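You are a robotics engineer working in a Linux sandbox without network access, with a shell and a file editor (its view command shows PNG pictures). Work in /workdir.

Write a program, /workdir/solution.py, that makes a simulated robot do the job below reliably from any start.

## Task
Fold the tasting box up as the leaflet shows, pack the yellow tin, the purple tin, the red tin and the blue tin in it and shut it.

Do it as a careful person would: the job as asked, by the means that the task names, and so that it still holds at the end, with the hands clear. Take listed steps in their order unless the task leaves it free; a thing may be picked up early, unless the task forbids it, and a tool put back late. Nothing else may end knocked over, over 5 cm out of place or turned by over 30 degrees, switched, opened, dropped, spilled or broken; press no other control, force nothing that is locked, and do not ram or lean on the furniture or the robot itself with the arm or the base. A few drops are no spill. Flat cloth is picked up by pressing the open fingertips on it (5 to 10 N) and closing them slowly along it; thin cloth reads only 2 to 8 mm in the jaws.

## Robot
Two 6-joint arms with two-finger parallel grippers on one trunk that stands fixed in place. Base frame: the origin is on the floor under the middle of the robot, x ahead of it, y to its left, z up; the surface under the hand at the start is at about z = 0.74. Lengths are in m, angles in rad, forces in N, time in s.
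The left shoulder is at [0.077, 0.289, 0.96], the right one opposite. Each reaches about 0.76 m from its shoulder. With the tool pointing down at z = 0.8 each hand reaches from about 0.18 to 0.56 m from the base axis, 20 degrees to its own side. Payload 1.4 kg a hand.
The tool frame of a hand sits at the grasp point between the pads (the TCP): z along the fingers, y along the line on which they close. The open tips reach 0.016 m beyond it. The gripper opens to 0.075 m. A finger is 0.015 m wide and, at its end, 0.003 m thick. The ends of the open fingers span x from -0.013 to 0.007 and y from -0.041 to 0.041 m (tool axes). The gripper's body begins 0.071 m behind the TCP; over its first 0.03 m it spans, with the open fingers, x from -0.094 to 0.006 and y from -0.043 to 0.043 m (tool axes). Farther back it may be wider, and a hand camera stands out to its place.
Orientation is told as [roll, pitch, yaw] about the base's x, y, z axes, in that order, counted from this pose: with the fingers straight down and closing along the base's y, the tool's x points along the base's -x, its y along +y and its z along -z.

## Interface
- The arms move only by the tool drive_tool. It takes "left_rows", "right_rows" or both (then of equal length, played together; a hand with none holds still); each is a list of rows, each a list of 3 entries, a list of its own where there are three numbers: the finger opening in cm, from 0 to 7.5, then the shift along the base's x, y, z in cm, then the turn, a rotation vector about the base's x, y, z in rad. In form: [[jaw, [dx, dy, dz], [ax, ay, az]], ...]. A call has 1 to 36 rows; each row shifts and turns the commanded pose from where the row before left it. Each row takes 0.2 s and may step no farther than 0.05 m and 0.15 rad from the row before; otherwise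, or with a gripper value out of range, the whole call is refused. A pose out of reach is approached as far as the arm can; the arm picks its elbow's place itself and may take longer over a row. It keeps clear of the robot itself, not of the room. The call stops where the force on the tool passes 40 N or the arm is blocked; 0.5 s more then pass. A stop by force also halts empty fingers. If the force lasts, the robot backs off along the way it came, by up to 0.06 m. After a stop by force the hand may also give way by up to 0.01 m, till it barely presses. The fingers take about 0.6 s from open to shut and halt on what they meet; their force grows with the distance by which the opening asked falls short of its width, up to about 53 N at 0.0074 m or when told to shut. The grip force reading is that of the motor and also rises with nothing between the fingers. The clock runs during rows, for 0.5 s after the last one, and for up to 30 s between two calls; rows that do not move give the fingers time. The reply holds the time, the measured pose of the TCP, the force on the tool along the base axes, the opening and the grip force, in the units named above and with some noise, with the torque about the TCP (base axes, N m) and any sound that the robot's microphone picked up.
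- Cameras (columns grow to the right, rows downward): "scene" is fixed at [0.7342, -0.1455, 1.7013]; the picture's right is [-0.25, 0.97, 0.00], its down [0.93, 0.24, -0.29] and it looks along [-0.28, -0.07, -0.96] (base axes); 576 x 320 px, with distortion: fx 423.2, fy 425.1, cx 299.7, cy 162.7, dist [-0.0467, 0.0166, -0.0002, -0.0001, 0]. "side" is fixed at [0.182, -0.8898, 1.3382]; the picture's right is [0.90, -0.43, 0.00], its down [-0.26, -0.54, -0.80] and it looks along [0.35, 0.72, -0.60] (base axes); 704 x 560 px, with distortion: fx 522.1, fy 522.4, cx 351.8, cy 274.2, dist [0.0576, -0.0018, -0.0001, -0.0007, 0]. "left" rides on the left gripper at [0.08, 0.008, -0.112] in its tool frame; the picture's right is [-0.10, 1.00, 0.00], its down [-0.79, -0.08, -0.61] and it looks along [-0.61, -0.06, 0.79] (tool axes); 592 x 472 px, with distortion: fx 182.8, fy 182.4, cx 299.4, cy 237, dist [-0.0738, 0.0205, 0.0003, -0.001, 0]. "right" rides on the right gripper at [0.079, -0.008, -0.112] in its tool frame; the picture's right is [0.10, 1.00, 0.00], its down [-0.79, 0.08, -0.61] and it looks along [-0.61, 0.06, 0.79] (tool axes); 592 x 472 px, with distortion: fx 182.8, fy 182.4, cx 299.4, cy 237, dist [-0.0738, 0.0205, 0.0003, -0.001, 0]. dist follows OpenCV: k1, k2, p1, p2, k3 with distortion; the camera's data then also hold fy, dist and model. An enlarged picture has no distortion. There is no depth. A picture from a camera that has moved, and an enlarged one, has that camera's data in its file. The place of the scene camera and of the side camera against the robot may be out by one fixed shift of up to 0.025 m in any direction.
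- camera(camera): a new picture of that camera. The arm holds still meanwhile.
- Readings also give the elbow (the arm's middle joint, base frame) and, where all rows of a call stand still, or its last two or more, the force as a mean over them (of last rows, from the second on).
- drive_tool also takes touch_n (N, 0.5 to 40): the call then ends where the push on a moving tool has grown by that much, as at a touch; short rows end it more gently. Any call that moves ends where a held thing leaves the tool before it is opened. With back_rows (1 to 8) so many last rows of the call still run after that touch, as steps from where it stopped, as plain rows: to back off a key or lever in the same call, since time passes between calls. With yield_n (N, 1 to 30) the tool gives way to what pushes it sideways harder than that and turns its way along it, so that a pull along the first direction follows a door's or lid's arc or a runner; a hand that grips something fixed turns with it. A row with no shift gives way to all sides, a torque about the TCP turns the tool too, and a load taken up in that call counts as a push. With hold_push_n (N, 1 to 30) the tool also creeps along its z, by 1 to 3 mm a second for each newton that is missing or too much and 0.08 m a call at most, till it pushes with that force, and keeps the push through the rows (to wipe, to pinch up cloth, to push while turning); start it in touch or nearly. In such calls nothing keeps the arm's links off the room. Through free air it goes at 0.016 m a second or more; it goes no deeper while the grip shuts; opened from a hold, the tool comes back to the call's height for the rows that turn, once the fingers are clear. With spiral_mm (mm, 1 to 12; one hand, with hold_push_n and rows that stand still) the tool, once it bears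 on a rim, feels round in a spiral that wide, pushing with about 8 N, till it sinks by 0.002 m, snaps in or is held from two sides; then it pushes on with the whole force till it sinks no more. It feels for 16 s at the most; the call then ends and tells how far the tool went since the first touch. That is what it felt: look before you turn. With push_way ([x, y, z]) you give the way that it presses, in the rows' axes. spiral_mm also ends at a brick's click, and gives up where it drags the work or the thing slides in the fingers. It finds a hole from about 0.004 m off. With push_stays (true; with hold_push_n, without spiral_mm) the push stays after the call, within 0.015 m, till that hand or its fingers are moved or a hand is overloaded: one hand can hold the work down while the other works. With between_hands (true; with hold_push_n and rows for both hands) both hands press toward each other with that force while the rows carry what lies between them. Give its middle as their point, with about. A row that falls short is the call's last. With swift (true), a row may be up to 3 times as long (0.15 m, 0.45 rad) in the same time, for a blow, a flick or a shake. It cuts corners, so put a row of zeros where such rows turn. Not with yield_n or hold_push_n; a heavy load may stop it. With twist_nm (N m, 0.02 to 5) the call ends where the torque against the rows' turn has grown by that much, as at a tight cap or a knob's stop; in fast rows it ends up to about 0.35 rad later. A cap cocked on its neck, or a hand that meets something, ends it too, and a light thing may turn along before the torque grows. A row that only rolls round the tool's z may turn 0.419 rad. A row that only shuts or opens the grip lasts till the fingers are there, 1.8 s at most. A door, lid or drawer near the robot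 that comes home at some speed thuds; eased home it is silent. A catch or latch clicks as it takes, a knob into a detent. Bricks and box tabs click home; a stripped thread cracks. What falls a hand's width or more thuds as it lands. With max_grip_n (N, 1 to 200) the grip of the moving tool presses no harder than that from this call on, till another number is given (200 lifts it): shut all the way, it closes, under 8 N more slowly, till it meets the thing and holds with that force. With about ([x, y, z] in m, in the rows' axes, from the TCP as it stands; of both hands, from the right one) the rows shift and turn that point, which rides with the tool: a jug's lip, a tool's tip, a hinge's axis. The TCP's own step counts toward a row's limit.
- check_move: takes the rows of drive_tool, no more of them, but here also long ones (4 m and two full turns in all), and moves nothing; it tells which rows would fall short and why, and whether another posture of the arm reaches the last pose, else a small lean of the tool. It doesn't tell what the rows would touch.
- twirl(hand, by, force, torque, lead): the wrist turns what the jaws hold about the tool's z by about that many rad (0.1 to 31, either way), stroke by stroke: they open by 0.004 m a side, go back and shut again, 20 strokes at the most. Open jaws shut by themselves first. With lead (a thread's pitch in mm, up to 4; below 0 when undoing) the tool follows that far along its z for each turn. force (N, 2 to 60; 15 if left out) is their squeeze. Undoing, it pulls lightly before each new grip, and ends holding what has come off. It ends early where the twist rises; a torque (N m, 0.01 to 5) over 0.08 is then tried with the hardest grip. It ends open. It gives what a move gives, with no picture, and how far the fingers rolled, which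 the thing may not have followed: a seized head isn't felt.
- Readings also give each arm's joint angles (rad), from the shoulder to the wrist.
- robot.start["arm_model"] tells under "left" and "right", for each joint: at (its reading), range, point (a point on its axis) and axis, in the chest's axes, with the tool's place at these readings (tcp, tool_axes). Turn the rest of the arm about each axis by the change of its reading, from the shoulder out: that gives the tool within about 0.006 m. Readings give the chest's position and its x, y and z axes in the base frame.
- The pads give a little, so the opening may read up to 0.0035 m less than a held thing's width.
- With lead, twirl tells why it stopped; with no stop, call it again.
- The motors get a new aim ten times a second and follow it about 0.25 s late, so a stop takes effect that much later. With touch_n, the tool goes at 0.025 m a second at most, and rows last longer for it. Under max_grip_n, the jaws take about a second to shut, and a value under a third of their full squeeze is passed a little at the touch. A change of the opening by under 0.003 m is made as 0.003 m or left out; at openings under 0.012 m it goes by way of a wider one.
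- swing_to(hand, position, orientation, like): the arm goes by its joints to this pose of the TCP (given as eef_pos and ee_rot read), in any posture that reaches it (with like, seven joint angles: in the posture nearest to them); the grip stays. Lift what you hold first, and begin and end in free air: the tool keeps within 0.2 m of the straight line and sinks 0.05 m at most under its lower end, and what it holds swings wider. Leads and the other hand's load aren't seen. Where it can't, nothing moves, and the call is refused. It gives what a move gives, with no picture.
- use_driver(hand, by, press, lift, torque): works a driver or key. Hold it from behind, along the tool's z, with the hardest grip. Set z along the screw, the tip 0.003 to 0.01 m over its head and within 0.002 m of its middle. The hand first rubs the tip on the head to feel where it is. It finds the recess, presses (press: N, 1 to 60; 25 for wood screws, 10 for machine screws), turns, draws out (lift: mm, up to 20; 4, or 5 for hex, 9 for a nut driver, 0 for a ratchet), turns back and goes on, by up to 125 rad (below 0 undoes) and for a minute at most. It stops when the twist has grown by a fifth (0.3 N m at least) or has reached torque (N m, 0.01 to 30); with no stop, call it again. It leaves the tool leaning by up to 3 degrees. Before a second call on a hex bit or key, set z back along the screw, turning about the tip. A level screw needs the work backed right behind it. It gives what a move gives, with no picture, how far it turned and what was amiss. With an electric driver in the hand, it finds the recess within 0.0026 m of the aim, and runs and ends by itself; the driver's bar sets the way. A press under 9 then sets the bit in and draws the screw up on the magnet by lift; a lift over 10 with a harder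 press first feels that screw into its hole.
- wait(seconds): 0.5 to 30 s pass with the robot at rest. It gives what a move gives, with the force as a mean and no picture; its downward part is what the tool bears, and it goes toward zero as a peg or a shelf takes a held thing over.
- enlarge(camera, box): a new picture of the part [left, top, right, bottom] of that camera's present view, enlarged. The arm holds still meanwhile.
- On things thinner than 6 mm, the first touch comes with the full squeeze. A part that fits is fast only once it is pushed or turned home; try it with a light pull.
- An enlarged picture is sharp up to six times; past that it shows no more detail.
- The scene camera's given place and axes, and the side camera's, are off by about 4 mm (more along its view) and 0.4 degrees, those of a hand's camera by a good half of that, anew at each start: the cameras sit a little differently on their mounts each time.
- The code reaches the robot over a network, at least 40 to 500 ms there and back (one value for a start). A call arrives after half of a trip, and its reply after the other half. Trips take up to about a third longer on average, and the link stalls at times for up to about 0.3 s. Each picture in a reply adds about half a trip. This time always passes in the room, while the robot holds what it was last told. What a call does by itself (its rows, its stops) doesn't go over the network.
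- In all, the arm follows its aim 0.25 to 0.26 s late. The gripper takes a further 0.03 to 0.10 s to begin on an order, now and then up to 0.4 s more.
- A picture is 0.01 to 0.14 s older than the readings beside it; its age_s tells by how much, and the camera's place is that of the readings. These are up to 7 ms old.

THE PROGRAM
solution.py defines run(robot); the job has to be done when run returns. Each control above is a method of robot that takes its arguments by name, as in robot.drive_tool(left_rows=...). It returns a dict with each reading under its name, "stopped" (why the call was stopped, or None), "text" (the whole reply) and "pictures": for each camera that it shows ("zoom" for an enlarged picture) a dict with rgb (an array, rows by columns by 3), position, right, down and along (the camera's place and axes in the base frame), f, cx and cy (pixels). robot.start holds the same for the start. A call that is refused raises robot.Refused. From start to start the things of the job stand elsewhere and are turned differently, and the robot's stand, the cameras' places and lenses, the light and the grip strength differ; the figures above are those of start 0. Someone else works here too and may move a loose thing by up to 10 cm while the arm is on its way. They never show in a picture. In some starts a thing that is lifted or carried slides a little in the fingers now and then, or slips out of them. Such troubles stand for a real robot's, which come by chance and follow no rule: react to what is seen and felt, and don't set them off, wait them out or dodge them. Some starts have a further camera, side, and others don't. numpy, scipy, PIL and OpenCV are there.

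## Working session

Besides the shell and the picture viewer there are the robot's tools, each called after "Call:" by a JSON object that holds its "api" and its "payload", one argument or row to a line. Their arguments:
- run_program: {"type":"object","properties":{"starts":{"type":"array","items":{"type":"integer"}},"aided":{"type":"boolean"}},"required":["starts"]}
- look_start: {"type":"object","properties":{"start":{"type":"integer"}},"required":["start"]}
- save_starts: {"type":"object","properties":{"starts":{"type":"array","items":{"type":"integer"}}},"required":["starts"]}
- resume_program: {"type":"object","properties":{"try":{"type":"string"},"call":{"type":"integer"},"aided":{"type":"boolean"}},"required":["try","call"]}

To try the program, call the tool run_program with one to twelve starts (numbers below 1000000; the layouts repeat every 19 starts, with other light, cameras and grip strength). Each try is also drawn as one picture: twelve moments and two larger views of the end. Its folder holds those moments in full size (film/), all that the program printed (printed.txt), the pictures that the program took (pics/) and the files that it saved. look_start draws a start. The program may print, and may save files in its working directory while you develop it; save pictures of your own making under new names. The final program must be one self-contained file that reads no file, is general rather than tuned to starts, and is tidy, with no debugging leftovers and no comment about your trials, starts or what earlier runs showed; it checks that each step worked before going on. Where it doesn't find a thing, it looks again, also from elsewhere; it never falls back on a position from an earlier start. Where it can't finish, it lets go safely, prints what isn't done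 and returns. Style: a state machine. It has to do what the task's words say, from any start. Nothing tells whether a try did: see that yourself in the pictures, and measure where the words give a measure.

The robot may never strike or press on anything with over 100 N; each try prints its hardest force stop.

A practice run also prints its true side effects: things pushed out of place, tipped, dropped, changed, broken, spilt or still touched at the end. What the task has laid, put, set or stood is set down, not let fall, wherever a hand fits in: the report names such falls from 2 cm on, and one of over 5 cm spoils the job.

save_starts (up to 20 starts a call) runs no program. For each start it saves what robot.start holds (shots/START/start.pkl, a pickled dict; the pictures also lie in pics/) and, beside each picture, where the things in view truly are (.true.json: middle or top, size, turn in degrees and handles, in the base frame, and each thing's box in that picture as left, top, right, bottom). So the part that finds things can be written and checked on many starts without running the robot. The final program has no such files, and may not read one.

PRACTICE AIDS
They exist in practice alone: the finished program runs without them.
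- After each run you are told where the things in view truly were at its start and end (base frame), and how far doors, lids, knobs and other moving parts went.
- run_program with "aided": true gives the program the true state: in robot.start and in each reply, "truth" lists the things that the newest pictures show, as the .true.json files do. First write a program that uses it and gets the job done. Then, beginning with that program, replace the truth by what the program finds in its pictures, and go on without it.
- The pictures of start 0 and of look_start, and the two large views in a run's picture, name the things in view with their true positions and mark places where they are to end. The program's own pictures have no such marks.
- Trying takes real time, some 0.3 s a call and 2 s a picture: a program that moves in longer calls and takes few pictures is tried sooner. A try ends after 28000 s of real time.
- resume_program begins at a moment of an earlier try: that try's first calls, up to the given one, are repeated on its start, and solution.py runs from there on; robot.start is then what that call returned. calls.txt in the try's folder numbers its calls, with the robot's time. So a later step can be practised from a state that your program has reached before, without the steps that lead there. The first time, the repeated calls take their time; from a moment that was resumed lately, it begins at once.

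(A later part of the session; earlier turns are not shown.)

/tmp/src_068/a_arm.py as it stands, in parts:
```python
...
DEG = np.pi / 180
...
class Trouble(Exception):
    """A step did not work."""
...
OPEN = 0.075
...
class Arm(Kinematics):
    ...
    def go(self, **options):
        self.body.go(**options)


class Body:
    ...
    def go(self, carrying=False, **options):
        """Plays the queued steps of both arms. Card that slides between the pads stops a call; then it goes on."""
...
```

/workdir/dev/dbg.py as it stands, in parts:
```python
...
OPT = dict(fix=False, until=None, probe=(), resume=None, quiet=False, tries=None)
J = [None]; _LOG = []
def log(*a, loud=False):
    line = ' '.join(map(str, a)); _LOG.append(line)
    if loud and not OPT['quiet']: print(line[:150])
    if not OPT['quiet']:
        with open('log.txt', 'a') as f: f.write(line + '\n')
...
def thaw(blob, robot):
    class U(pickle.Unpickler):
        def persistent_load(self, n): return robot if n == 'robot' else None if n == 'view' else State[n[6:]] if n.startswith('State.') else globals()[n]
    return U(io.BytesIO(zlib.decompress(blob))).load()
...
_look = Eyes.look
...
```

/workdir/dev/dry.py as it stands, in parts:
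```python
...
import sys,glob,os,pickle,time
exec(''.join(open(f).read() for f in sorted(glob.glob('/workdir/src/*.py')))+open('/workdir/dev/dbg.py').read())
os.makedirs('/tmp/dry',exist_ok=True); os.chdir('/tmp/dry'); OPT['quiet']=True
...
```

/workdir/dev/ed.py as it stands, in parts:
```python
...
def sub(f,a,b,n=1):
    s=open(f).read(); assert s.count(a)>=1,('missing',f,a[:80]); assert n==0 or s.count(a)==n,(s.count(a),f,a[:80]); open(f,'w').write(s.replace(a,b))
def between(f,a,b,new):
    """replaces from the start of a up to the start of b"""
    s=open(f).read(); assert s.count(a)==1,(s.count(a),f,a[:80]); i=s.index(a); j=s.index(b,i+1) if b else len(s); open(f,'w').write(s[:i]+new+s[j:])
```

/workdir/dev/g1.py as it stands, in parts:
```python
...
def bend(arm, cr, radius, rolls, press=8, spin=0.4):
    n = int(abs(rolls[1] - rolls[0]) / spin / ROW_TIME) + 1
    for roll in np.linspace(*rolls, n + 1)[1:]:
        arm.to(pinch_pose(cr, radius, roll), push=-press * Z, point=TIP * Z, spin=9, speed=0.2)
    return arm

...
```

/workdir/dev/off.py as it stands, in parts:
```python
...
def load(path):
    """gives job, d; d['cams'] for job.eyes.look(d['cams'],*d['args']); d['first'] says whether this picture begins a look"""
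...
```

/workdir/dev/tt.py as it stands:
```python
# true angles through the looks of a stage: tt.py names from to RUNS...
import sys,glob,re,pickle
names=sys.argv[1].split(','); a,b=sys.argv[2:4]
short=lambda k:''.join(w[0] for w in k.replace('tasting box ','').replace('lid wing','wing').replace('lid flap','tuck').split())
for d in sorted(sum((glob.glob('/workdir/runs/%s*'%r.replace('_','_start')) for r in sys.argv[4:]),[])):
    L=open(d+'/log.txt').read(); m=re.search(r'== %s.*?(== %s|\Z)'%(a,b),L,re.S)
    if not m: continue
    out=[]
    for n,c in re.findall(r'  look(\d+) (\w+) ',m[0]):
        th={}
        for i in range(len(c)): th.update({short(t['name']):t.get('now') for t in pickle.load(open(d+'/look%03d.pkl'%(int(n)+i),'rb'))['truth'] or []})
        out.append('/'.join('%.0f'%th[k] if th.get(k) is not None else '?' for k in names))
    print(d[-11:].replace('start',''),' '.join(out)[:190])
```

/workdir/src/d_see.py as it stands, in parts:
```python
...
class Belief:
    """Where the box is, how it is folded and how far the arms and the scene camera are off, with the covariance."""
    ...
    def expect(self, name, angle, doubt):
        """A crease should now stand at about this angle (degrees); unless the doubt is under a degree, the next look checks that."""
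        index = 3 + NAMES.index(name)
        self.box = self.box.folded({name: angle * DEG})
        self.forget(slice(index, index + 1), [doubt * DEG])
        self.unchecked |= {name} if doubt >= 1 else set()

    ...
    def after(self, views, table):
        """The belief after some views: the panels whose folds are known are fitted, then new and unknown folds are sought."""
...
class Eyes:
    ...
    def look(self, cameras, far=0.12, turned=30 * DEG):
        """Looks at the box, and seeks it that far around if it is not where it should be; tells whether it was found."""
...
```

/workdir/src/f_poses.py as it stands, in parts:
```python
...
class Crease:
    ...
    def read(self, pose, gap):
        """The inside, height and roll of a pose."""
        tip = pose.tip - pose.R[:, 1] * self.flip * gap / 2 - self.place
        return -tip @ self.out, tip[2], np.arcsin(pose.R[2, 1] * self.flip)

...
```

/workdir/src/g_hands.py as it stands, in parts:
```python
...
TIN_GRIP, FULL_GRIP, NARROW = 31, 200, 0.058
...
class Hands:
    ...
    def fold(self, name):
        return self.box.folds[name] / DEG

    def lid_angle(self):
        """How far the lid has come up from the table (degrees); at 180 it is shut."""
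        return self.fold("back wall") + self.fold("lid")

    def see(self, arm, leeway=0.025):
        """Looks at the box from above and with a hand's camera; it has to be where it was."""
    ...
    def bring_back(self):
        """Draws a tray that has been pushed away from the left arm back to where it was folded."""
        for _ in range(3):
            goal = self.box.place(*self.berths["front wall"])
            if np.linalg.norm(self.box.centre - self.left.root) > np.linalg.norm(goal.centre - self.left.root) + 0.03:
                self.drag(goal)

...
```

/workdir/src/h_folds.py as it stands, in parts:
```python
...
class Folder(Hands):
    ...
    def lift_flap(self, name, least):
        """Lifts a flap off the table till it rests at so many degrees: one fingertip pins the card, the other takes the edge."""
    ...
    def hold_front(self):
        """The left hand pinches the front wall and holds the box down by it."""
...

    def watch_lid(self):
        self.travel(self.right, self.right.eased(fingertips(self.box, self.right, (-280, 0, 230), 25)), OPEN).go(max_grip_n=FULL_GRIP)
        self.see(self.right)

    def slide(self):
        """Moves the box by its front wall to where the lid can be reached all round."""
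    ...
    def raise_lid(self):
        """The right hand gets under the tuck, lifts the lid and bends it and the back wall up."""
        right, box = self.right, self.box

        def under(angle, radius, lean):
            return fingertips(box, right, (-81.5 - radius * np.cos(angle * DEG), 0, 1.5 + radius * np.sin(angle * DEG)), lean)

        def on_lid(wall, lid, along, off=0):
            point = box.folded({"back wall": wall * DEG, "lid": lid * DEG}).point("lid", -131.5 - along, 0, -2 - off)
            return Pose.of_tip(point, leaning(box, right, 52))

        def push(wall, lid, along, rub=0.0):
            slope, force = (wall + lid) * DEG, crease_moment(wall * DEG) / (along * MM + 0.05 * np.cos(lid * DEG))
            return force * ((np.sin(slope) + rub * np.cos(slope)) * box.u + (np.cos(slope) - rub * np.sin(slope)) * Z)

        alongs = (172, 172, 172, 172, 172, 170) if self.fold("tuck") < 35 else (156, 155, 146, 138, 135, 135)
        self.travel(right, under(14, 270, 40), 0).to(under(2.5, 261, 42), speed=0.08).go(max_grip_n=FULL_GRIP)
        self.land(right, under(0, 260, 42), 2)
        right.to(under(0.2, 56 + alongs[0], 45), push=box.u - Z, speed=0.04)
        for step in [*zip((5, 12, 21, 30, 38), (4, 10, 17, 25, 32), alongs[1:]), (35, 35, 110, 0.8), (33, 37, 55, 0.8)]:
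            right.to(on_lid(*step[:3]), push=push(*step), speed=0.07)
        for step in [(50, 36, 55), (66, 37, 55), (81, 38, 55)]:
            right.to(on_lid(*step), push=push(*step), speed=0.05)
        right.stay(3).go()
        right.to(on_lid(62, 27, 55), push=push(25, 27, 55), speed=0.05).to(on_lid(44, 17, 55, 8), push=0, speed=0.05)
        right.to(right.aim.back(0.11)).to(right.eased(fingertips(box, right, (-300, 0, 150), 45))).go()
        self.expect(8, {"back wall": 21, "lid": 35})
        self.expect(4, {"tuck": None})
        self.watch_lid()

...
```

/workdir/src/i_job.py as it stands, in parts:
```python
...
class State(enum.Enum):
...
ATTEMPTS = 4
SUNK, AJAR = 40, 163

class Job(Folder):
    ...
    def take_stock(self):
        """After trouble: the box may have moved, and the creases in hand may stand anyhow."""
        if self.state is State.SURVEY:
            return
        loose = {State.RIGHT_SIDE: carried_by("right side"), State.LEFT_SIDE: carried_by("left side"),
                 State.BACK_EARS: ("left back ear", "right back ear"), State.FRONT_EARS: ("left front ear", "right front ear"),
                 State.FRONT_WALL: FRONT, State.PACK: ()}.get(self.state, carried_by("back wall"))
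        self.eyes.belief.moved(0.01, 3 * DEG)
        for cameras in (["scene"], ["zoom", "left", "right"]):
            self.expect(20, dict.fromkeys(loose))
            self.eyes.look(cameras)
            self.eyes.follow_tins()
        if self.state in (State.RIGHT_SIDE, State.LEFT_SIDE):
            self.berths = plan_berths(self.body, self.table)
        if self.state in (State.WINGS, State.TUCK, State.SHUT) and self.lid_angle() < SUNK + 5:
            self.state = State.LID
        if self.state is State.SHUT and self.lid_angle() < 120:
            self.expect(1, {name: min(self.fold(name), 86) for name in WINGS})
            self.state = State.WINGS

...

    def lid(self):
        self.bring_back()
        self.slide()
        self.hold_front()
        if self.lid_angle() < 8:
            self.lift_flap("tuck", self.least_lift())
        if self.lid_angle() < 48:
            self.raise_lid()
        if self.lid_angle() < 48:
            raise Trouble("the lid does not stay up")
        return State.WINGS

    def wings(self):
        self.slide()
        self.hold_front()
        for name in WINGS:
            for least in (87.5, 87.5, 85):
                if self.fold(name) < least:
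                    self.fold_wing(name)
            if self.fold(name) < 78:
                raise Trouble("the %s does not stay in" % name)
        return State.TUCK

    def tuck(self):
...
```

```bash
cd /workdir && sed -n '/^class Belief/,/^class Eyes/p' src/d_see.py | head -230; sed -n '/^class Eyes/,/def spot_tins/p' src/d_see.py
```

```text
class Belief:
    """Where the box is, how it is folded and how far the arms and the scene camera are off, with the covariance."""

    BOX, FOLDS, SCENE = slice(0, 3), slice(3, 3 + len(PANELS)), slice(20, 26)
    LASTING, PASSING = {"left": slice(26, 32), "right": slice(32, 38)}, {"left": slice(38, 44), "right": slice(44, 50)}
    PASSING_SPREAD = np.array([0.15, 0.2, 0.25, 0.45, 0.45, 0.3]) * DEG

    def __init__(self):
        lasting = np.array([0.5, 0.7, 0.9, 1.8, 1.8, 2.5]) * DEG
        self.box, self.errors, self.found, self.share = Box(0.38, -0.1, 90 * DEG), np.zeros(50), 0.0, 0.0
        self.unchecked = set()
        self.spread = np.diag(np.r_[np.ones(3), [0.1 * DEG] * len(PANELS), [0.013] * 3, [0.3 * DEG] * 3, lasting, lasting,
                                    np.tile(self.PASSING_SPREAD, 2)] ** 2)

    def offset(self, arm):
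        return self.errors[self.LASTING[arm.name]] + self.errors[self.PASSING[arm.name]]

    def forget(self, part, spread):
        self.spread[part, :] = self.spread[:, part] = 0
        self.spread[part, part] = np.diag(np.square(spread))

    def moved(self, shift=0.003, yaw=1 * DEG, to=None):
        """The box may have moved by about this much, from where it was or from the place given."""
        self.box = self.box if to is None else self.box.place(*to)
        self.spread[self.BOX, self.BOX] += np.diag(np.square([shift, shift, yaw]))

    def expect(self, name, angle, doubt):
        """A crease should now stand at about this angle (degrees); unless the doubt is under a degree, the next look checks that."""
        index = 3 + NAMES.index(name)
        self.box = self.box.folded({name: angle * DEG})
        self.forget(slice(index, index + 1), [doubt * DEG])
        self.unchecked |= {name} if doubt >= 1 else set()

    def doubt(self, name):
        index = 3 + NAMES.index(name)
        return np.sqrt(self.spread[index, index])

    def placed(self, view):
        """The view with its camera where it is believed to be."""
        view = copy.copy(view)
        if view.arm:
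            hand = view.arm.pose(view.joints + self.offset(view.arm))
            view.eye, view.axes = hand.p + hand.R @ view.mount[0], hand.R @ view.mount[1]
        else:
            view.eye, view.axes = view.mount[0] + self.errors[20:23], turn(self.errors[23:26]) @ view.mount[1]
        return view

    def fit(self, view, names):
        """Learns from the rims of the named panels in a view; tells how much of their outline was found and should have been."""
        self.moved(0.001, 0.3 * DEG)
        view, link = self.placed(view), np.zeros((26, len(self.errors)))
        link[6:, :20] = np.eye(20)
        if view.arm:
            link[:6, self.LASTING[view.arm.name]] = link[:6, self.PASSING[view.arm.name]] = view.arm.rates(view.joints, view.eye)
        else:
            link[:6, self.SCENE] = np.eye(6)
        prior = link @ self.spread @ link.T + np.diag(np.r_[[0.2 * MM] * 3, [0.1 * DEG] * 3, [1e-5] * 20] ** 2)
        self.box, change, spread, found, due = fit_box(view, self.box, prior, names)
        gain = np.linalg.solve(prior, link @ self.spread).T
        self.errors += gain @ change
        self.spread -= gain @ (prior - spread) @ gain.T
        self.spread = (self.spread + self.spread.T) / 2
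        return found, due

    def after(self, views, table):
        """The belief after some views: the panels whose folds are known are fitted, then new and unknown folds are sought."""
        doubts = {name: max(self.doubt(name), 3 * DEG) for name in NAMES if self.doubt(name) > 4.5 * DEG or name in self.unchecked}
        unknown = [name for name in doubts if doubts[name] > 9 * DEG]
        belief = copy.deepcopy(self)
        belief.fit_all(views, set(NAMES) - carried_by(*unknown))
        if doubts:
            witnesses = [Witness(belief.placed(view), belief.box, table, carried_by(*doubts)) for view in views]
            box = search_folds(witnesses, belief.box, doubts)
            changed = [name for name in doubts if name in unknown or abs(box.folds[name] - belief.box.folds[name]) > 7 * DEG]
            if changed:
                belief = copy.deepcopy(self)
                for name in changed:
                    belief.expect(name, box.folds[name] / DEG, np.clip(doubts[name] / DEG, 5, 10))
                belief.fit_all(views, NAMES)
        belief.spread[self.FOLDS, self.FOLDS] += np.diag(0.1 * np.minimum(np.diag(self.spread)[self.FOLDS], (15 * DEG) ** 2))
        belief.unchecked = set()
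        return belief

    def fit_all(self, views, names):
        self.found, due = np.sum([self.fit(view, names) for view in views], axis=0)
        self.share = self.found / due


class Eyes:
class Eyes:
    """Takes pictures and keeps the belief."""

    def __init__(self, body):
        self.body, self.belief, self.mounts, self.greys = body, Belief(), {}, {}
        self.tins, self.table, self.overview, self.seen = {}, None, None, []

    @property
    def box(self):
        return self.belief.box

    def picture(self, camera):
        if camera != "zoom":
            return self.body.robot.camera(camera=camera)["pictures"][camera]
        view = self.belief.placed(self.overview or self.view("scene"))
        pixels, margin = view.project(self.box.rims()), 0.06 * view.focal[0]
        window = np.r_[np.clip(pixels.min(axis=0) - margin, 0, view.size - 40), np.clip(pixels.max(axis=0) + margin, 40, view.size)]
        return self.body.robot.enlarge(camera="scene", box=window.round().tolist())["pictures"]["zoom"]

    def view(self, camera):
        """A new picture of a hand's camera, the scene camera or its "zoom" on the box, with the robot masked."""
        view = View(self.picture(camera))
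        view.arm, view.mount = getattr(self.body, camera, None), (view.eye, view.axes)
        if arm := view.arm:
            read = arm.read
            if camera not in self.mounts:
                self.mounts[camera] = ((view.eye - read.p) @ read.R + camera_slip(view, read, arm.gap), read.R.T @ view.axes)
            view.mount, view.joints = self.mounts[camera], arm.joints(arm.now) - arm.offset
            self.belief.spread[Belief.PASSING[camera], Belief.PASSING[camera]] += np.diag(Belief.PASSING_SPREAD ** 2)
        view = self.belief.placed(view)
        near = view.trunk() | view.hidden(arm.balls(arm.now, arm.gap) if arm else (), 2)
        far = view.hidden(np.vstack([other.balls(other.now, other.gap) for other in self.body.arms if other is not arm]), 10)
        view.blocked = near | far
        pixels = view.project(square_grid(0.3, 0.01) * [0.55, 1, 0] + [0.42, -0.05, TABLE])
        colours = sample(view.rgb, pixels)[view.shows(pixels)] + 1
        if camera != "zoom" and len(colours) > (800 if camera in self.greys else 50):
            ranked = colours[np.argsort(colours[:, 0] / colours[:, 2])]
            self.greys[camera] = np.median(ranked[len(ranked) // 10:len(ranked) // 5], axis=0)
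        view.balance(self.greys.get(camera if arm else "scene", np.array([1.15, 1.08, 1.0])))
        card = cv2.erode((view.warmth > 0.19).astype(np.uint8), np.ones((5, 5)))
        view.blocked = near | far & (1 - cv2.dilate(card, np.ones((13, 13))))
        self.overview = view if camera == "scene" else self.overview
        return view

    def spot_tins(self, view, colours, least=0.5):
```

```bash
cd /workdir && sed -n '/^def search_folds/,/^class Belief/p' src/d_see.py; sed -n '/def look/,/def follow_tins/p' src/d_see.py; cat dev/looks.py | head -60; sed -n '/def see/,/^$/p;/def expect/,/^$/p' src/g_hands.py
```

```text
def search_folds(witnesses, box, doubts):
    """The box with the doubtful creases set as the witnesses and the old angles bear out best."""
    names, known = list(doubts), {}
    old, spread = np.array([box.folds[name] for name in names]), np.array(list(doubts.values()))
    lowest = np.array([-56 if "ear" in name else -9 for name in names]) * DEG

    def merit(angles):
        key = tuple(np.round(angles / DEG, 1))
        if key not in known:
            folded = box.folded(dict(zip(names, angles)))
            known[key] = sum(witness.score(folded) for witness in witnesses) - PRIOR * np.log(1 + ((angles - old) / spread) ** 2).sum()
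        return known[key]

    single = np.eye(len(names))
    paired = [single[names.index(panel.parent)] - way for panel, way in zip(map(PANEL.get, names), single)
              if panel.parent in names and panel.out @ PANEL[panel.parent].out > 0]
    best = old
    for steps in [np.arange(-130, 131, 10), np.arange(-130, 131, 10 / 3), np.arange(-20, 21, 10 / 3), np.arange(-8, 9) * 5 / 3]:
        for way in paired + list(single):
            line = best + np.outer(steps * DEG, way)
            best = max([best, *line[((line > lowest) & (line < 125 * DEG) | (way == 0)).all(axis=1)]], key=merit)
    return box.folded(dict(zip(names, best)))


def search_box(views, box, shifts, yaws):
    """The place among these shifts and turns of the box where it covers most card and has least card around it."""
    frames, scores = box.frames(), 0
    inside = np.vstack([(0.8 * p.rim[::4] + 0.2 * p.corners.mean(axis=0)) @ frames[p.name][0].T + frames[p.name][1] for p in PANELS])
    grid = np.stack(np.meshgrid(np.arange(-380, 240, 18.0), np.arange(-190, 191, 18.0), [0.0]), -1).reshape(-1, 3)
    ground = box.centre + grid @ frames[None][0].T * MM
    for view in views:
        covered = np.isfinite(box.hit(view.eye, ground))
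        apart = np.linalg.norm(ground[:, None] - ground[covered], axis=2).min(axis=1)
        around = ground[(apart > 10 * MM) & (apart < 38 * MM)]
        points = np.vstack([inside, around]) - box.centre
        signs = np.r_[np.full(len(inside), 1 / len(inside)), np.full(len(around), -1 / len(around))]
        card = cv2.GaussianBlur(np.where(view.blocked > 0, 0, view.card() - 0.5).astype(np.float32), (0, 0), 2)
        card[[0, -1]] = card[:, [0, -1]] = 0
        scores += np.array([sample(card, view.project(points @ turn(yaw * Z).T + box.centre + shifts[:, None])) @ signs for yaw in yaws])
    yaw, shift = np.unravel_index(scores.argmax(), scores.shape)
    return box.place(*(box.centre + shifts[shift])[:2], box.yaw + yaws[yaw])


def square_grid(half, step):
    steps = np.arange(-half, half + step / 2, step)
    return np.stack(np.meshgrid(steps, steps, [0.0]), -1).reshape(-1, 3)


TINS = {"yellow": (43, 7, 0.48), "purple": (283, 22, 0.2), "red": (6, 11, 0.38), "blue": (219, 18, 0.25)}
TIN_RADIUS, TIN_HEIGHT = 0.024, 0.033
RING = np.array([heading(angle) for angle in np.arange(24) * np.pi / 12])
LABEL_SHAPE = 0.0222 * RING + TIN_HEIGHT * Z
TIN_SHAPE = np.vstack([0.023 * RING, 0.023 * RING + 0.025 * Z, LABEL_SHAPE])


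def fit_outline(view, pixels, shape, floor, slack):
    """Where a shape has to stand for its outline to be that of some pixels, and the share of it that then agrees."""
    middle = shape[:, 2].mean()
    first = view.ground(pixels.mean(axis=0), floor + middle)[0] - middle * Z
    size = np.sqrt(cv2.contourArea(cv2.convexHull(view.project(first + shape).astype(np.float32))))
    if not max(15, 0.25 * size ** 2) < len(pixels) < 1.6 * size ** 2 or not 0.1 < first[0] < 0.85 or abs(first[1]) > 0.6:
        return None, 0.0
    ends = pixels[(pixels @ RING[:, :2].T).argmax(axis=0)]
    shown, reach = view.shows(ends + 2 * RING[:, :2], 1), np.sum(ends * RING[:, :2], axis=1) + 0.3

    def misses(shift):
        return ((view.project(first + shape + [*shift, 0]) @ RING[:, :2].T).max(axis=0) - reach) * shown / (slack * (1.2 + 0.05 * size))

    fit = least_squares(misses, [0, 0], loss="soft_l1", x_scale=0.01)
    return first + [*fit.x, 0], np.sum(shown & (np.abs(fit.fun) < 1)) / max(shown.sum(), 20)


def find_tin(view, colour, floor=TABLE):
    """Where the foot of a tin stands and how much of its outline, or that of its lid's label, bears that out, from 0 to 1."""
    hue, spread, least = TINS[colour]
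    hsv = cv2.cvtColor(view.even, cv2.COLOR_RGB2HSV)
    mask = (np.abs(wrap((hsv[..., 0] - hue) * DEG)) < spread * DEG) & (hsv[..., 1] > least) & (hsv[..., 1] * hsv[..., 2] > 10)
    _, labels, stats, middles = cv2.connectedComponentsWithStats(mask.astype(np.uint8))
    coloured = np.argwhere((labels > 0) & (stats[labels, cv2.CC_STAT_AREA] > 4))[:, ::-1]
    found = [(None, 0.0)]
    for label in 1 + np.argsort(-stats[1:, cv2.CC_STAT_AREA])[:5]:
        foot = view.ground(middles[label], floor + TIN_HEIGHT / 2)[0] - TIN_HEIGHT / 2 * Z
        size = np.sqrt(cv2.contourArea(cv2.convexHull(view.project(foot + TIN_SHAPE).astype(np.float32))))
        near = coloured[np.linalg.norm(coloured - middles[label], axis=1) < 1.1 * size]
        if stats[label, cv2.CC_STAT_AREA] > 150 and unit(view.eye - foot)[2] > 0.68:
            found.append(fit_outline(view, np.argwhere(labels == label)[:, ::-1], LABEL_SHAPE, floor, 0.45))
        if len(near):
            found.append(fit_outline(view, near, TIN_SHAPE, floor, 1))
    return max(found, key=lambda pair: pair[1])


FINGER_OUTLINE = np.array([(-43, 0, -40), (-20.5, 0, -5), (-5, 0, 14.3), (6.5, 0, 14.3), (6.5, 2.66, 14.3), (8, 6.55, -14.4),
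                           (8, 19.3, -45)]) * MM


def camera_slip(view, pose, gap):
    """How far (tool axes) a hand's camera sits from its given place, by the outline of the fingers in its picture."""
    edges, counts = np.diff(FINGER_OUTLINE, axis=0), [8, 7, 4, 2, 8, 10]
    half = np.vstack([a + np.outer((np.arange(n) + 0.5) / n, e) for a, e, n in zip(FINGER_OUTLINE, edges, counts)]) + gap / 2 * Y
    ways = np.repeat(edges, counts, axis=0) / 20
    points = pose.p + np.vstack([half, half * [1, -1, 1]]) @ pose.R.T
    ways = np.vstack([ways, ways * [-1, 1, -1]]) @ pose.R.T
    slip, rows = np.zeros(3), np.arange(len(points))
    for reach in (9, 6, 3, 2):
        pixels = view.project(points - slip)
        normal = (view.project(points - slip + ways) - pixels)[:, ::-1] * [1, -1]
        normal *= np.sign(normal[0] @ (view.project(pose.p) - pixels[0])) / np.linalg.norm(normal, axis=1, keepdims=True)
        steps = np.arange(-reach - 2, reach + 3)
        profile = sample(view.rgb.mean(axis=2), pixels[:, None] + steps[:, None] * normal[:, None])
        rise = profile[:, 2:] - profile[:, :-2]
        best = rise[:, 1:-1].argmax(axis=1) + 1
        left, mid, right = rise[rows, best - 1], rise[rows, best], rise[rows, best + 1]
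        found = pixels + (steps[best + 1] + np.clip(0.5 * (right - left) / np.maximum(2 * mid - left - right, 1e-6), -0.5, 0.5))[:, None] * normal
        trust = np.clip((mid - 5) / 10, 0, 1)
        slip = least_squares(lambda s: np.r_[2 * trust * np.sum((view.project(points - s) - found) * normal, axis=1), s / 0.004],
                             slip, loss="cauchy", x_scale=MM).x
    return slip @ pose.R


class Belief:
    def look(self, cameras, far=0.12, turned=30 * DEG):
        """Looks at the box, and seeks it that far around if it is not where it should be; tells whether it was found."""
        wholes = [self.view(camera) for camera in cameras]
        views = [copy.copy(whole) for whole in wholes]
        for view in views:
            view.blocked = view.blocked | view.hidden([np.r_[place + TIN_HEIGHT / 2 * Z, 0.029] for place in self.tins.values()], 3)
        self.belief.moved(0.002, 0.6 * DEG)
        best = self.belief.after(views, self.table)
        if best.share < 0.8:
            place = search_box(views, best.box if best.share > 0.5 else self.box, square_grid(far, far / 15), np.linspace(-turned, turned, 17))
            if np.linalg.norm(place.centre - best.box.centre) > 0.008 or abs(place.yaw - best.box.yaw) > 4 * DEG:
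                other = copy.deepcopy(self.belief)
                other.box = other.box.place(*place.centre[:2], place.yaw)
                other.forget(Belief.BOX, [0.02, 0.02, 6 * DEG])
                best = max(best, other.after(views, self.table), key=lambda belief: belief.found * belief.share)
        self.share = best.share
        if best.share > 0.5:
            for colour, place in self.tins.items():
                if self.box.holds(place):
                    self.tins[colour] = best.box.centre + turn((best.box.yaw - self.box.yaw) * Z) @ (place - self.box.centre)
            self.belief = best
            for each in self.body.arms:
                each.correct(best.offset(each))
        self.seen = [self.belief.placed(whole) for whole in wholes]
        return best.share > 0.5
# looks.py RUN cols width n n n: replays logged looks (suffix t: with the true folds)
import sys, json, glob, pickle, time
src=''.join(open('/workdir/'+f).read() for f in('src/a_arm.py','src/b_model.py','src/c_box.py','src/d_see.py','dev/dbg.py'))
exec(src); exec(open('/workdir/dev/vlib.py').read().split('\n',2)[2])
def restore(path):
    e=pickle.load(open(path,'rb')); body=Body(Stub(e['reading'])); eyes=Eyes(body)
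    eyes.belief,eyes.mounts,eyes.greys=_unpack(e['belief']),e['mounts'],e['greys']; eyes.truth=e['reply'].get('truth')
    for a,(f,p) in zip(body.arms,e['push']): a.push,a.point=f,p; a.correct(eyes.belief.offset(a))
    eyes.picture=lambda cam:e['reply']['pictures'][cam]
    return e,body,eyes,getattr(body,e['cam'],None)
def true_folds(e): return {k:t['now']*DEG for k,t in _names(e['reply'].get('truth',[])).items() if 'now' in t}
if __name__=='__main__':
    d=glob.glob(f'/workdir/runs/{sys.argv[1]}*')[0]; ims=[]
    for n in sys.argv[4:]:
        e,body,eyes,arm=restore(f'{d}/look{int(n.rstrip("tr")):03d}.pkl')
        if n.endswith('t'):
            for k,a in true_folds(e).items(): eyes.belief.expect(k,a/DEG,0.3)
        t0=time.time(); eyes.look(arm); v=eyes.seen; print('   %.1f s'%(time.time()-t0))
        if n.endswith('r'): DEBUG.clear()
        v.rgb=v.rgb*min(1.6,150/np.median(v.rgb[...,0])); im=draw(v)[:760 if arm else 640]; cv2.putText(im,n,(10,40),0,1.2,(0,255,255),2); ims.append(im)
    tile(ims,int(sys.argv[2]),w=int(sys.argv[3]))
    def expect(self, doubt, angles):
        """These creases should now stand at about these angles (degrees; None for where they were)."""
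        for name, angle in angles.items():
            self.eyes.belief.expect(name, self.box.folds[name] / DEG if angle is None else angle, doubt)

    def see(self, arm, leeway=0.025):
        """Looks at the box from above and with a hand's camera; it has to be where it was."""
        before = self.box
        if not (self.eyes.look(["zoom", arm.name]) or self.eyes.look(["scene"])):
            raise Trouble("the box is not in sight")
        self.eyes.follow_tins()
        shift, yaw = before.distance(self.box)
        if shift > leeway or yaw > 8 * leeway:
            raise Trouble("the box has moved")

    def seek_tins(self, colours):
        """Looks for tins, from one place after another."""
        missing = set(colours)
        for place in (None, (0.3, 0.25), (0.42, 0.16), (0.34, 0.02), (0.24, 0.36), (0.46, 0.3), (0.36, -0.1)):
            if place:
                self.travel(self.left, self.left.eased(Pose([*place, 0.92], DOWN)), OPEN).go(max_grip_n=FULL_GRIP)
            for camera in ("scene", "left") if place else ("scene",):
                missing -= set(self.eyes.spot_tins(self.eyes.view(camera), missing))
                if not missing:
                    return
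        raise Trouble("the %s tin is not in sight" % min(missing))
```

```bash
cd /workdir && cat > dev/rl.py <<'EOF'
# replay of the looks that follow raise_lid, with other expectations
import sys,glob,re,pickle
src=''.join(open(f).read() for f in sorted(glob.glob('/workdir/src/*.py')))+open('/workdir/dev/dbg.py').read()
exec(src); OPT['quiet']=True
def replay(d,n,prep):
    es=[pickle.load(open(d+'/look%03d.pkl'%(n+i),'rb')) for i in range(2)]
    job=J[0]=thaw(es[0]['job'],None); job.eyes.overview=True
    pics={}
    for e in es:
        p=dict(e['picture']); p['rgb']=cv2.imdecode(p['rgb'],1); pics[e['cam']]=p
    job.eyes.picture=lambda c:pics[c]
    prep(job); _look(job.eyes,[e['cam'] for e in es])
    return job
if __name__=='__main__':
  from multiprocessing import Pool
  def one(a):
    d,n=a; out=[]
    for doubt,bw,l in ((8,21,35),(12,25,28),(15,28,22)):
        job=replay(d,n,lambda j:j.expect(doubt,{'back wall':bw,'lid':l}))
        out.append('q%.2f %3.0f %3.0f %3.0f'%(job.eyes.share,job.fold('back wall'),job.fold('lid'),job.fold('tuck')))
    return d[-12:]+' %d '%n+' | '.join(out)
  A=[]
  for d in sorted(sum((glob.glob('/workdir/runs/%s*'%r) for r in sys.argv[1:]),[])):
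    for m in re.finditer(r'== raise_lid.*?  look(\d+) zr',open(d+'/log.txt').read(),re.S): A.append((d,int(m[1])))
  for l in Pool(6).map(one,A): print(l)
EOF
nproc; timeout 550 python3 dev/rl.py 090 073_start50 085
```

```text
2
/073_start50 101 q0.85  18  42  21 | q0.85  18  41  24 | q0.82  19  41  24
085_start111 9 q0.80  33  24  53 | q0.73  36  18  53 | q0.71  54  -7  64
090_start109 99 q0.86  25  35  19 | q0.86  25  35  19 | q0.72  34  18  42
090_start110 103 q0.85  24  35  17 | q0.84  24  35  19 | q0.60  37  16  30
090_start111 97 q0.43  21  35  10 | q0.61  11  37  -1 | q0.60  11  38  -1
090_start111 106 q0.60   6  44   5 | q0.60   0  53   1 | q0.76  40   2  11
090_start111 130 q0.75  15  40  49 | q0.78  26  26  50 | q0.81  36  13  52
/090_start49 89 q0.90  18  41  21 | q0.84  21  36  30 | q0.82  21  35  40
/090_start54 103 q0.86  23  37  18 | q0.84  23  36  34 | q0.84  23  36  43
/090_start61 99 q0.84  16  43  19 | q0.84  19  39  21 | q0.77  30  24  37
/090_start62 94 q0.89  17  41  21 | q0.89  17  41  21 | q0.68  42   8  28
/090_start63 91 q0.86  16  41  21 | q0.84  20  34  26 | q0.87  21  33  27
/090_start64 101 q0.89  22  37  19 | q0.87  23  37  34 | q0.87  23  36  39
/090_start65 99 q0.88   8  53  23 | q0.86  10  52  44 | q0.86  11  51  50
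/090_start66 98 q0.86  26  33  20 | q0.78  29  27  31 | q0.79  30  26  31
/090_start67 107 q0.88  26  31  17 | q0.87  27  30  17 | q0.87  28  29  18
```

```bash
cd /workdir && sed -i 's/((8,21,35),(12,25,28),(15,28,22))/((8,21,35),(4,39,0))/; s/out.append(.q%.2f %3.0f %3.0f %3.0f.%(job.eyes.share,/out.append("m%.0f q%.2f %3.0f %3.0f %3.0f"%(job.eyes.belief.found*job.eyes.belief.share,job.eyes.share,/; s/Pool(6)/Pool(2)/' dev/rl.py && timeout 550 python3 dev/rl.py 090 073_start50 085
```

```text
/073_start50 101 m341 q0.85  18  42  21 | m216 q0.70  44   3  39
085_start111 9 m171 q0.80  33  24  53 | m140 q0.67  33  31   9
090_start109 99 m392 q0.86  25  35  19 | m275 q0.71  45   5  43
090_start110 103 m380 q0.85  24  35  17 | m381 q0.85  24  35  16
090_start111 97 m347 q0.43  21  35  10 | m242 q0.86  40  -1  12
090_start111 106 m119 q0.60   6  44   5 | m210 q0.80  40   1  12
090_start111 130 m181 q0.75  15  40  49 | m214 q0.83  40   8  53
/090_start49 89 m430 q0.90  18  41  21 | m335 q0.78  25  34  22
/090_start54 103 m439 q0.86  23  37  18 | m437 q0.86  23  37  19
/090_start61 99 m371 q0.84  16  43  19 | m265 q0.73  35  19  40
/090_start62 94 m448 q0.89  17  41  21 | m181 q0.58  37   1  36
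/090_start63 91 m421 q0.86  16  41  21 | m415 q0.86  13  44  21
/090_start64 101 m452 q0.89  22  37  19 | m174 q0.58  39   5  42
/090_start65 99 m433 q0.88   8  53  23 | m435 q0.89   7  55  23
/090_start66 98 m397 q0.86  26  33  20 | m398 q0.86  26  33  20
/090_start67 107 m451 q0.88  26  31  17 | m451 q0.88  29  28  17
```

```bash
cd /workdir && for d in runs/090_*; do echo ${d:14} $(awk '/== seat_tabs/{f=1} /== pack/{f=0} f' $d/log.txt | sed -E 's/.*seat_tabs L g([0-9.]+)\/[0-9]+ at [^ ]+ P ([-0-9]+),.* R g.*/o\2/; s/.*seat_tabs L g([0-9.]+\/[0-9]+) .*/\1/; s/.*heard: (.*)/[\1]/; s/.*land<press_wall_top.*/TOP/' | grep -E "^(o|[0-9]|\[|TOP)" | tr '\n' ' ' | cut -d' ' -f3-); done | sed 's/click/c/g'; python3 dev/tt.py wt,iw seat_tabs lid 090 | cut -c1-40
```

```text
109 17.1/0 9.1/12 22.0/0 o8 o13 o17 o20 [c, c] o22 o0 22.0/0 TOP
110 17.3/2 14.6/7 8.8/21 22.0/1 o8 o13 o17 o20 [c, c] o22 o0 21.8/0 TOP
111 18.5/12 17.8/8 12.2/19 8.6/29 21.8/0 o8 o13 o17 o20 [c, c] o22 o0 21.8/0 TOP
49 20.4/23 20.4/11 17.1/20 27.2/0 8.7/33 21.6/0 o8 o13 o17 o20 [c, c] o22 o0 21.6/0 TOP
54 19.7/22 19.3/10 18.7/20 26.9/1 8.6/27 21.6/0 [c, c] o8 o0 21.6/0 TOP
61 20.1/28 19.8/11 18.9/19 27.0/0 8.4/40 21.6/0 o8 o13 o17 o20 [c, c] o22 o0 21.6/0 TOP
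62 19.9/21 19.5/9 10.1/16 8.7/29 21.7/0 o8 o13 o17 o20 [c, c] o22 o0 21.7/0 TOP
63 19.9/22 19.7/10 17.0/18 27.1/0 8.6/33 21.6/0 o8 o13 o17 o20 [c, c] o22 o0 21.6/0 TOP
64 19.9/26 19.9/11 18.7/20 26.8/1 8.6/34 21.6/0 o8 o13 o0 26.0/0 21.1/0 17.0/0 [c, c] 9.1/15 22.1/0 o0 22.1/0 TOP
65 16.8/0 8.9/17 22.0/1 o8 o13 o17 o20 o22 o24 [c, c] o26 o0 21.9/0 TOP
66 18.9/16 18.1/13 13.3/18 8.9/29 21.8/0 o8 o13 o17 o20 [c, c] o22 o0 21.8/0 TOP
67 17.3/0 9.2/10 22.1/0 o8 o13 o17 o20 [c, c] o22 o0 22.1/0 TOP
90_109 80/99 80/99 80/99 80/99 80/99 80/
90_110 80/99 80/99 80/99 80/99 80/99 80/
90_111 81/98 81/98 81/98 81/98 81/98 81/
090_49 90/89 90/89 90/89 90/89 90/89 90/
090_54 89/90 89/90 89/90 89/90 89/90 89/
090_61 83/96 83/96 83/96 83/96 83/96 83/
090_62 87/92 87/92 87/92 87/92 87/92 87/
090_63 81/98 81/98 81/98 81/98 81/98 81/
090_64 78/? 78/? 78/101 90/89 90/89 90/8
090_65 89/90 89/90 89/90 89/90 89/90 89/
090_66 84/95 84/95 84/95 84/95 84/95 84/
090_67 92/87 92/87 92/87 92/87 92/87 92/
```

```bash
cd /workdir && python3 - <<'EOF'
exec(open('/workdir/dev/ed.py').read())
sub(D,'''    def look(self, cameras, far=0.12, turned=30 * DEG):
        """Looks at the box, and seeks it that far around if it is not where it should be; tells whether it was found."""''','''    def look(self, cameras, far=0.12, turned=30 * DEG, rival=None):
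        """Looks at the box, and seeks it that far around if it is not where it should be; tells whether it was found.

        rival gives other angles (degrees) at which some creases may stand instead.
        """''')
sub(D,'''        best = self.belief.after(views, self.table)
        if best.share < 0.8:
''','''        best = self.belief.after(views, self.table)
        if rival and best.share < 0.8:
            other = copy.deepcopy(self.belief)
            for name, angle in rival.items():
                other.expect(name, angle, 4)
            best = max(best, other.after(views, self.table), key=Belief.merit)
        if best.share < 0.8:
''')
sub(D,'key=lambda belief: belief.found * belief.share)','key=Belief.merit)')
sub(D,'''        self.share = self.found / due
''','''        self.share = self.found / due

    def merit(self):
        return self.found * self.share
''')
sub(G,'def see(self, arm, leeway=0.025):','def see(self, arm, leeway=0.025, rival=None):')
sub(G,'self.eyes.look(["zoom", arm.name]) or','self.eyes.look(["zoom", arm.name], rival=rival) or')
sub(H,'''    def watch_lid(self):
''','''    def watch_lid(self, rival=None):
''')
sub(H,'''(-280, 0, 230), 25)), OPEN).go(max_grip_n=FULL_GRIP)
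        self.see(self.right)''','''(-280, 0, 230), 25)), OPEN).go(max_grip_n=FULL_GRIP)
        self.see(self.right, rival=rival)''')
sub(H,'''        self.expect(4, {"tuck": None})
        self.watch_lid()''','''        self.expect(4, {"tuck": None})
        self.watch_lid(rival={"back wall": 39, "lid": 0})''')
sub(H,'''"""The right hand gets under the tuck, lifts the lid and bends it and the back wall up."""''','''"""The right hand gets under the tuck, lifts the lid and bends it and the back wall up; the wall may take all of the bend."""''')
sub(I,'''SUNK, AJAR = 40, 163''','''LIFTED, SUNK, RAISED, AJAR = 30, 43, 47, 163''')
sub(I,'self.lid_angle() < SUNK + 5:','self.lid_angle() < RAISED:')
between(I,'''    def lid(self):''','''    def wings(self):''','''    def lid(self):
        """Raises the lid. If it stays low, it is raised again later, when the finger can hook into the folded tuck."""
        self.bring_back()
        self.slide()
        self.hold_front()
        if self.lid_angle() < 8:
            self.lift_flap("tuck", 8 if self.failures[self.state] else 13)
        if self.lid_angle() < RAISED:
            self.raise_lid()
        if self.lid_angle() < (RAISED if self.fold("tuck") > 35 else LIFTED):
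            raise Trouble("the lid does not stay up")
        return State.WINGS

''')
EOF
grep -n "def wings" -B18 -A3 src/i_job.py; cat dev/ed.py; grep -n "watch_lid\|\.see(" src/*.py | grep -v "self.see(\(arm\|left\|right\|self\.[a-z]*\))"
```

```text
192-                if not astray and self.plan_carry(colour, self.box.at(*spot, 3))[0] < 0:
193-                    self.park(colour, self.needed_room("front wall"))
194-                self.carry(colour, lambda: self.box.at(*spot, 3))
195-        raise Trouble("not all tins are in their places")
196-
197-    def lid(self):
198-        """Raises the lid. If it stays low, it is raised again later, when the finger can hook into the folded tuck."""
199-        self.bring_back()
200-        self.slide()
201-        self.hold_front()
202-        if self.lid_angle() < 8:
203-            self.lift_flap("tuck", 8 if self.failures[self.state] else 13)
204-        if self.lid_angle() < RAISED:
205-            self.raise_lid()
206-        if self.lid_angle() < (RAISED if self.fold("tuck") > 35 else LIFTED):
207-            raise Trouble("the lid does not stay up")
208-        return State.WINGS
209-
210:    def wings(self):
211-        self.slide()
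212-        self.hold_front()
213-        for name in WINGS:
import os
os.chdir('/workdir')
A,B,D,E,F,G,H,I=['src/'+f for f in 'a_arm.py b_model.py d_see.py e_room.py f_poses.py g_hands.py h_folds.py i_job.py'.split()]
def sub(f,a,b,n=1):
    s=open(f).read(); assert s.count(a)>=1,('missing',f,a[:80]); assert n==0 or s.count(a)==n,(s.count(a),f,a[:80]); open(f,'w').write(s.replace(a,b))
def between(f,a,b,new):
    """replaces from the start of a up to the start of b"""
    s=open(f).read(); assert s.count(a)==1,(s.count(a),f,a[:80]); i=s.index(a); j=s.index(b,i+1) if b else len(s); open(f,'w').write(s[:i]+new+s[j:])
src/g_hands.py:241:                self.see(left, 0.03)
src/g_hands.py:350:        self.see(left if left in tracks else right, np.inf)
src/h_folds.py:183:            self.see(self.body.other(arm))
src/h_folds.py:248:    def watch_lid(self, rival=None):
src/h_folds.py:250:        self.see(self.right, rival=rival)
src/h_folds.py:269:            self.watch_lid()
src/h_folds.py:300:        self.watch_lid(rival={"back wall": 39, "lid": 0})
src/h_folds.py:344:        self.watch_lid()
src/i_job.py:115:        self.see(holder)
```

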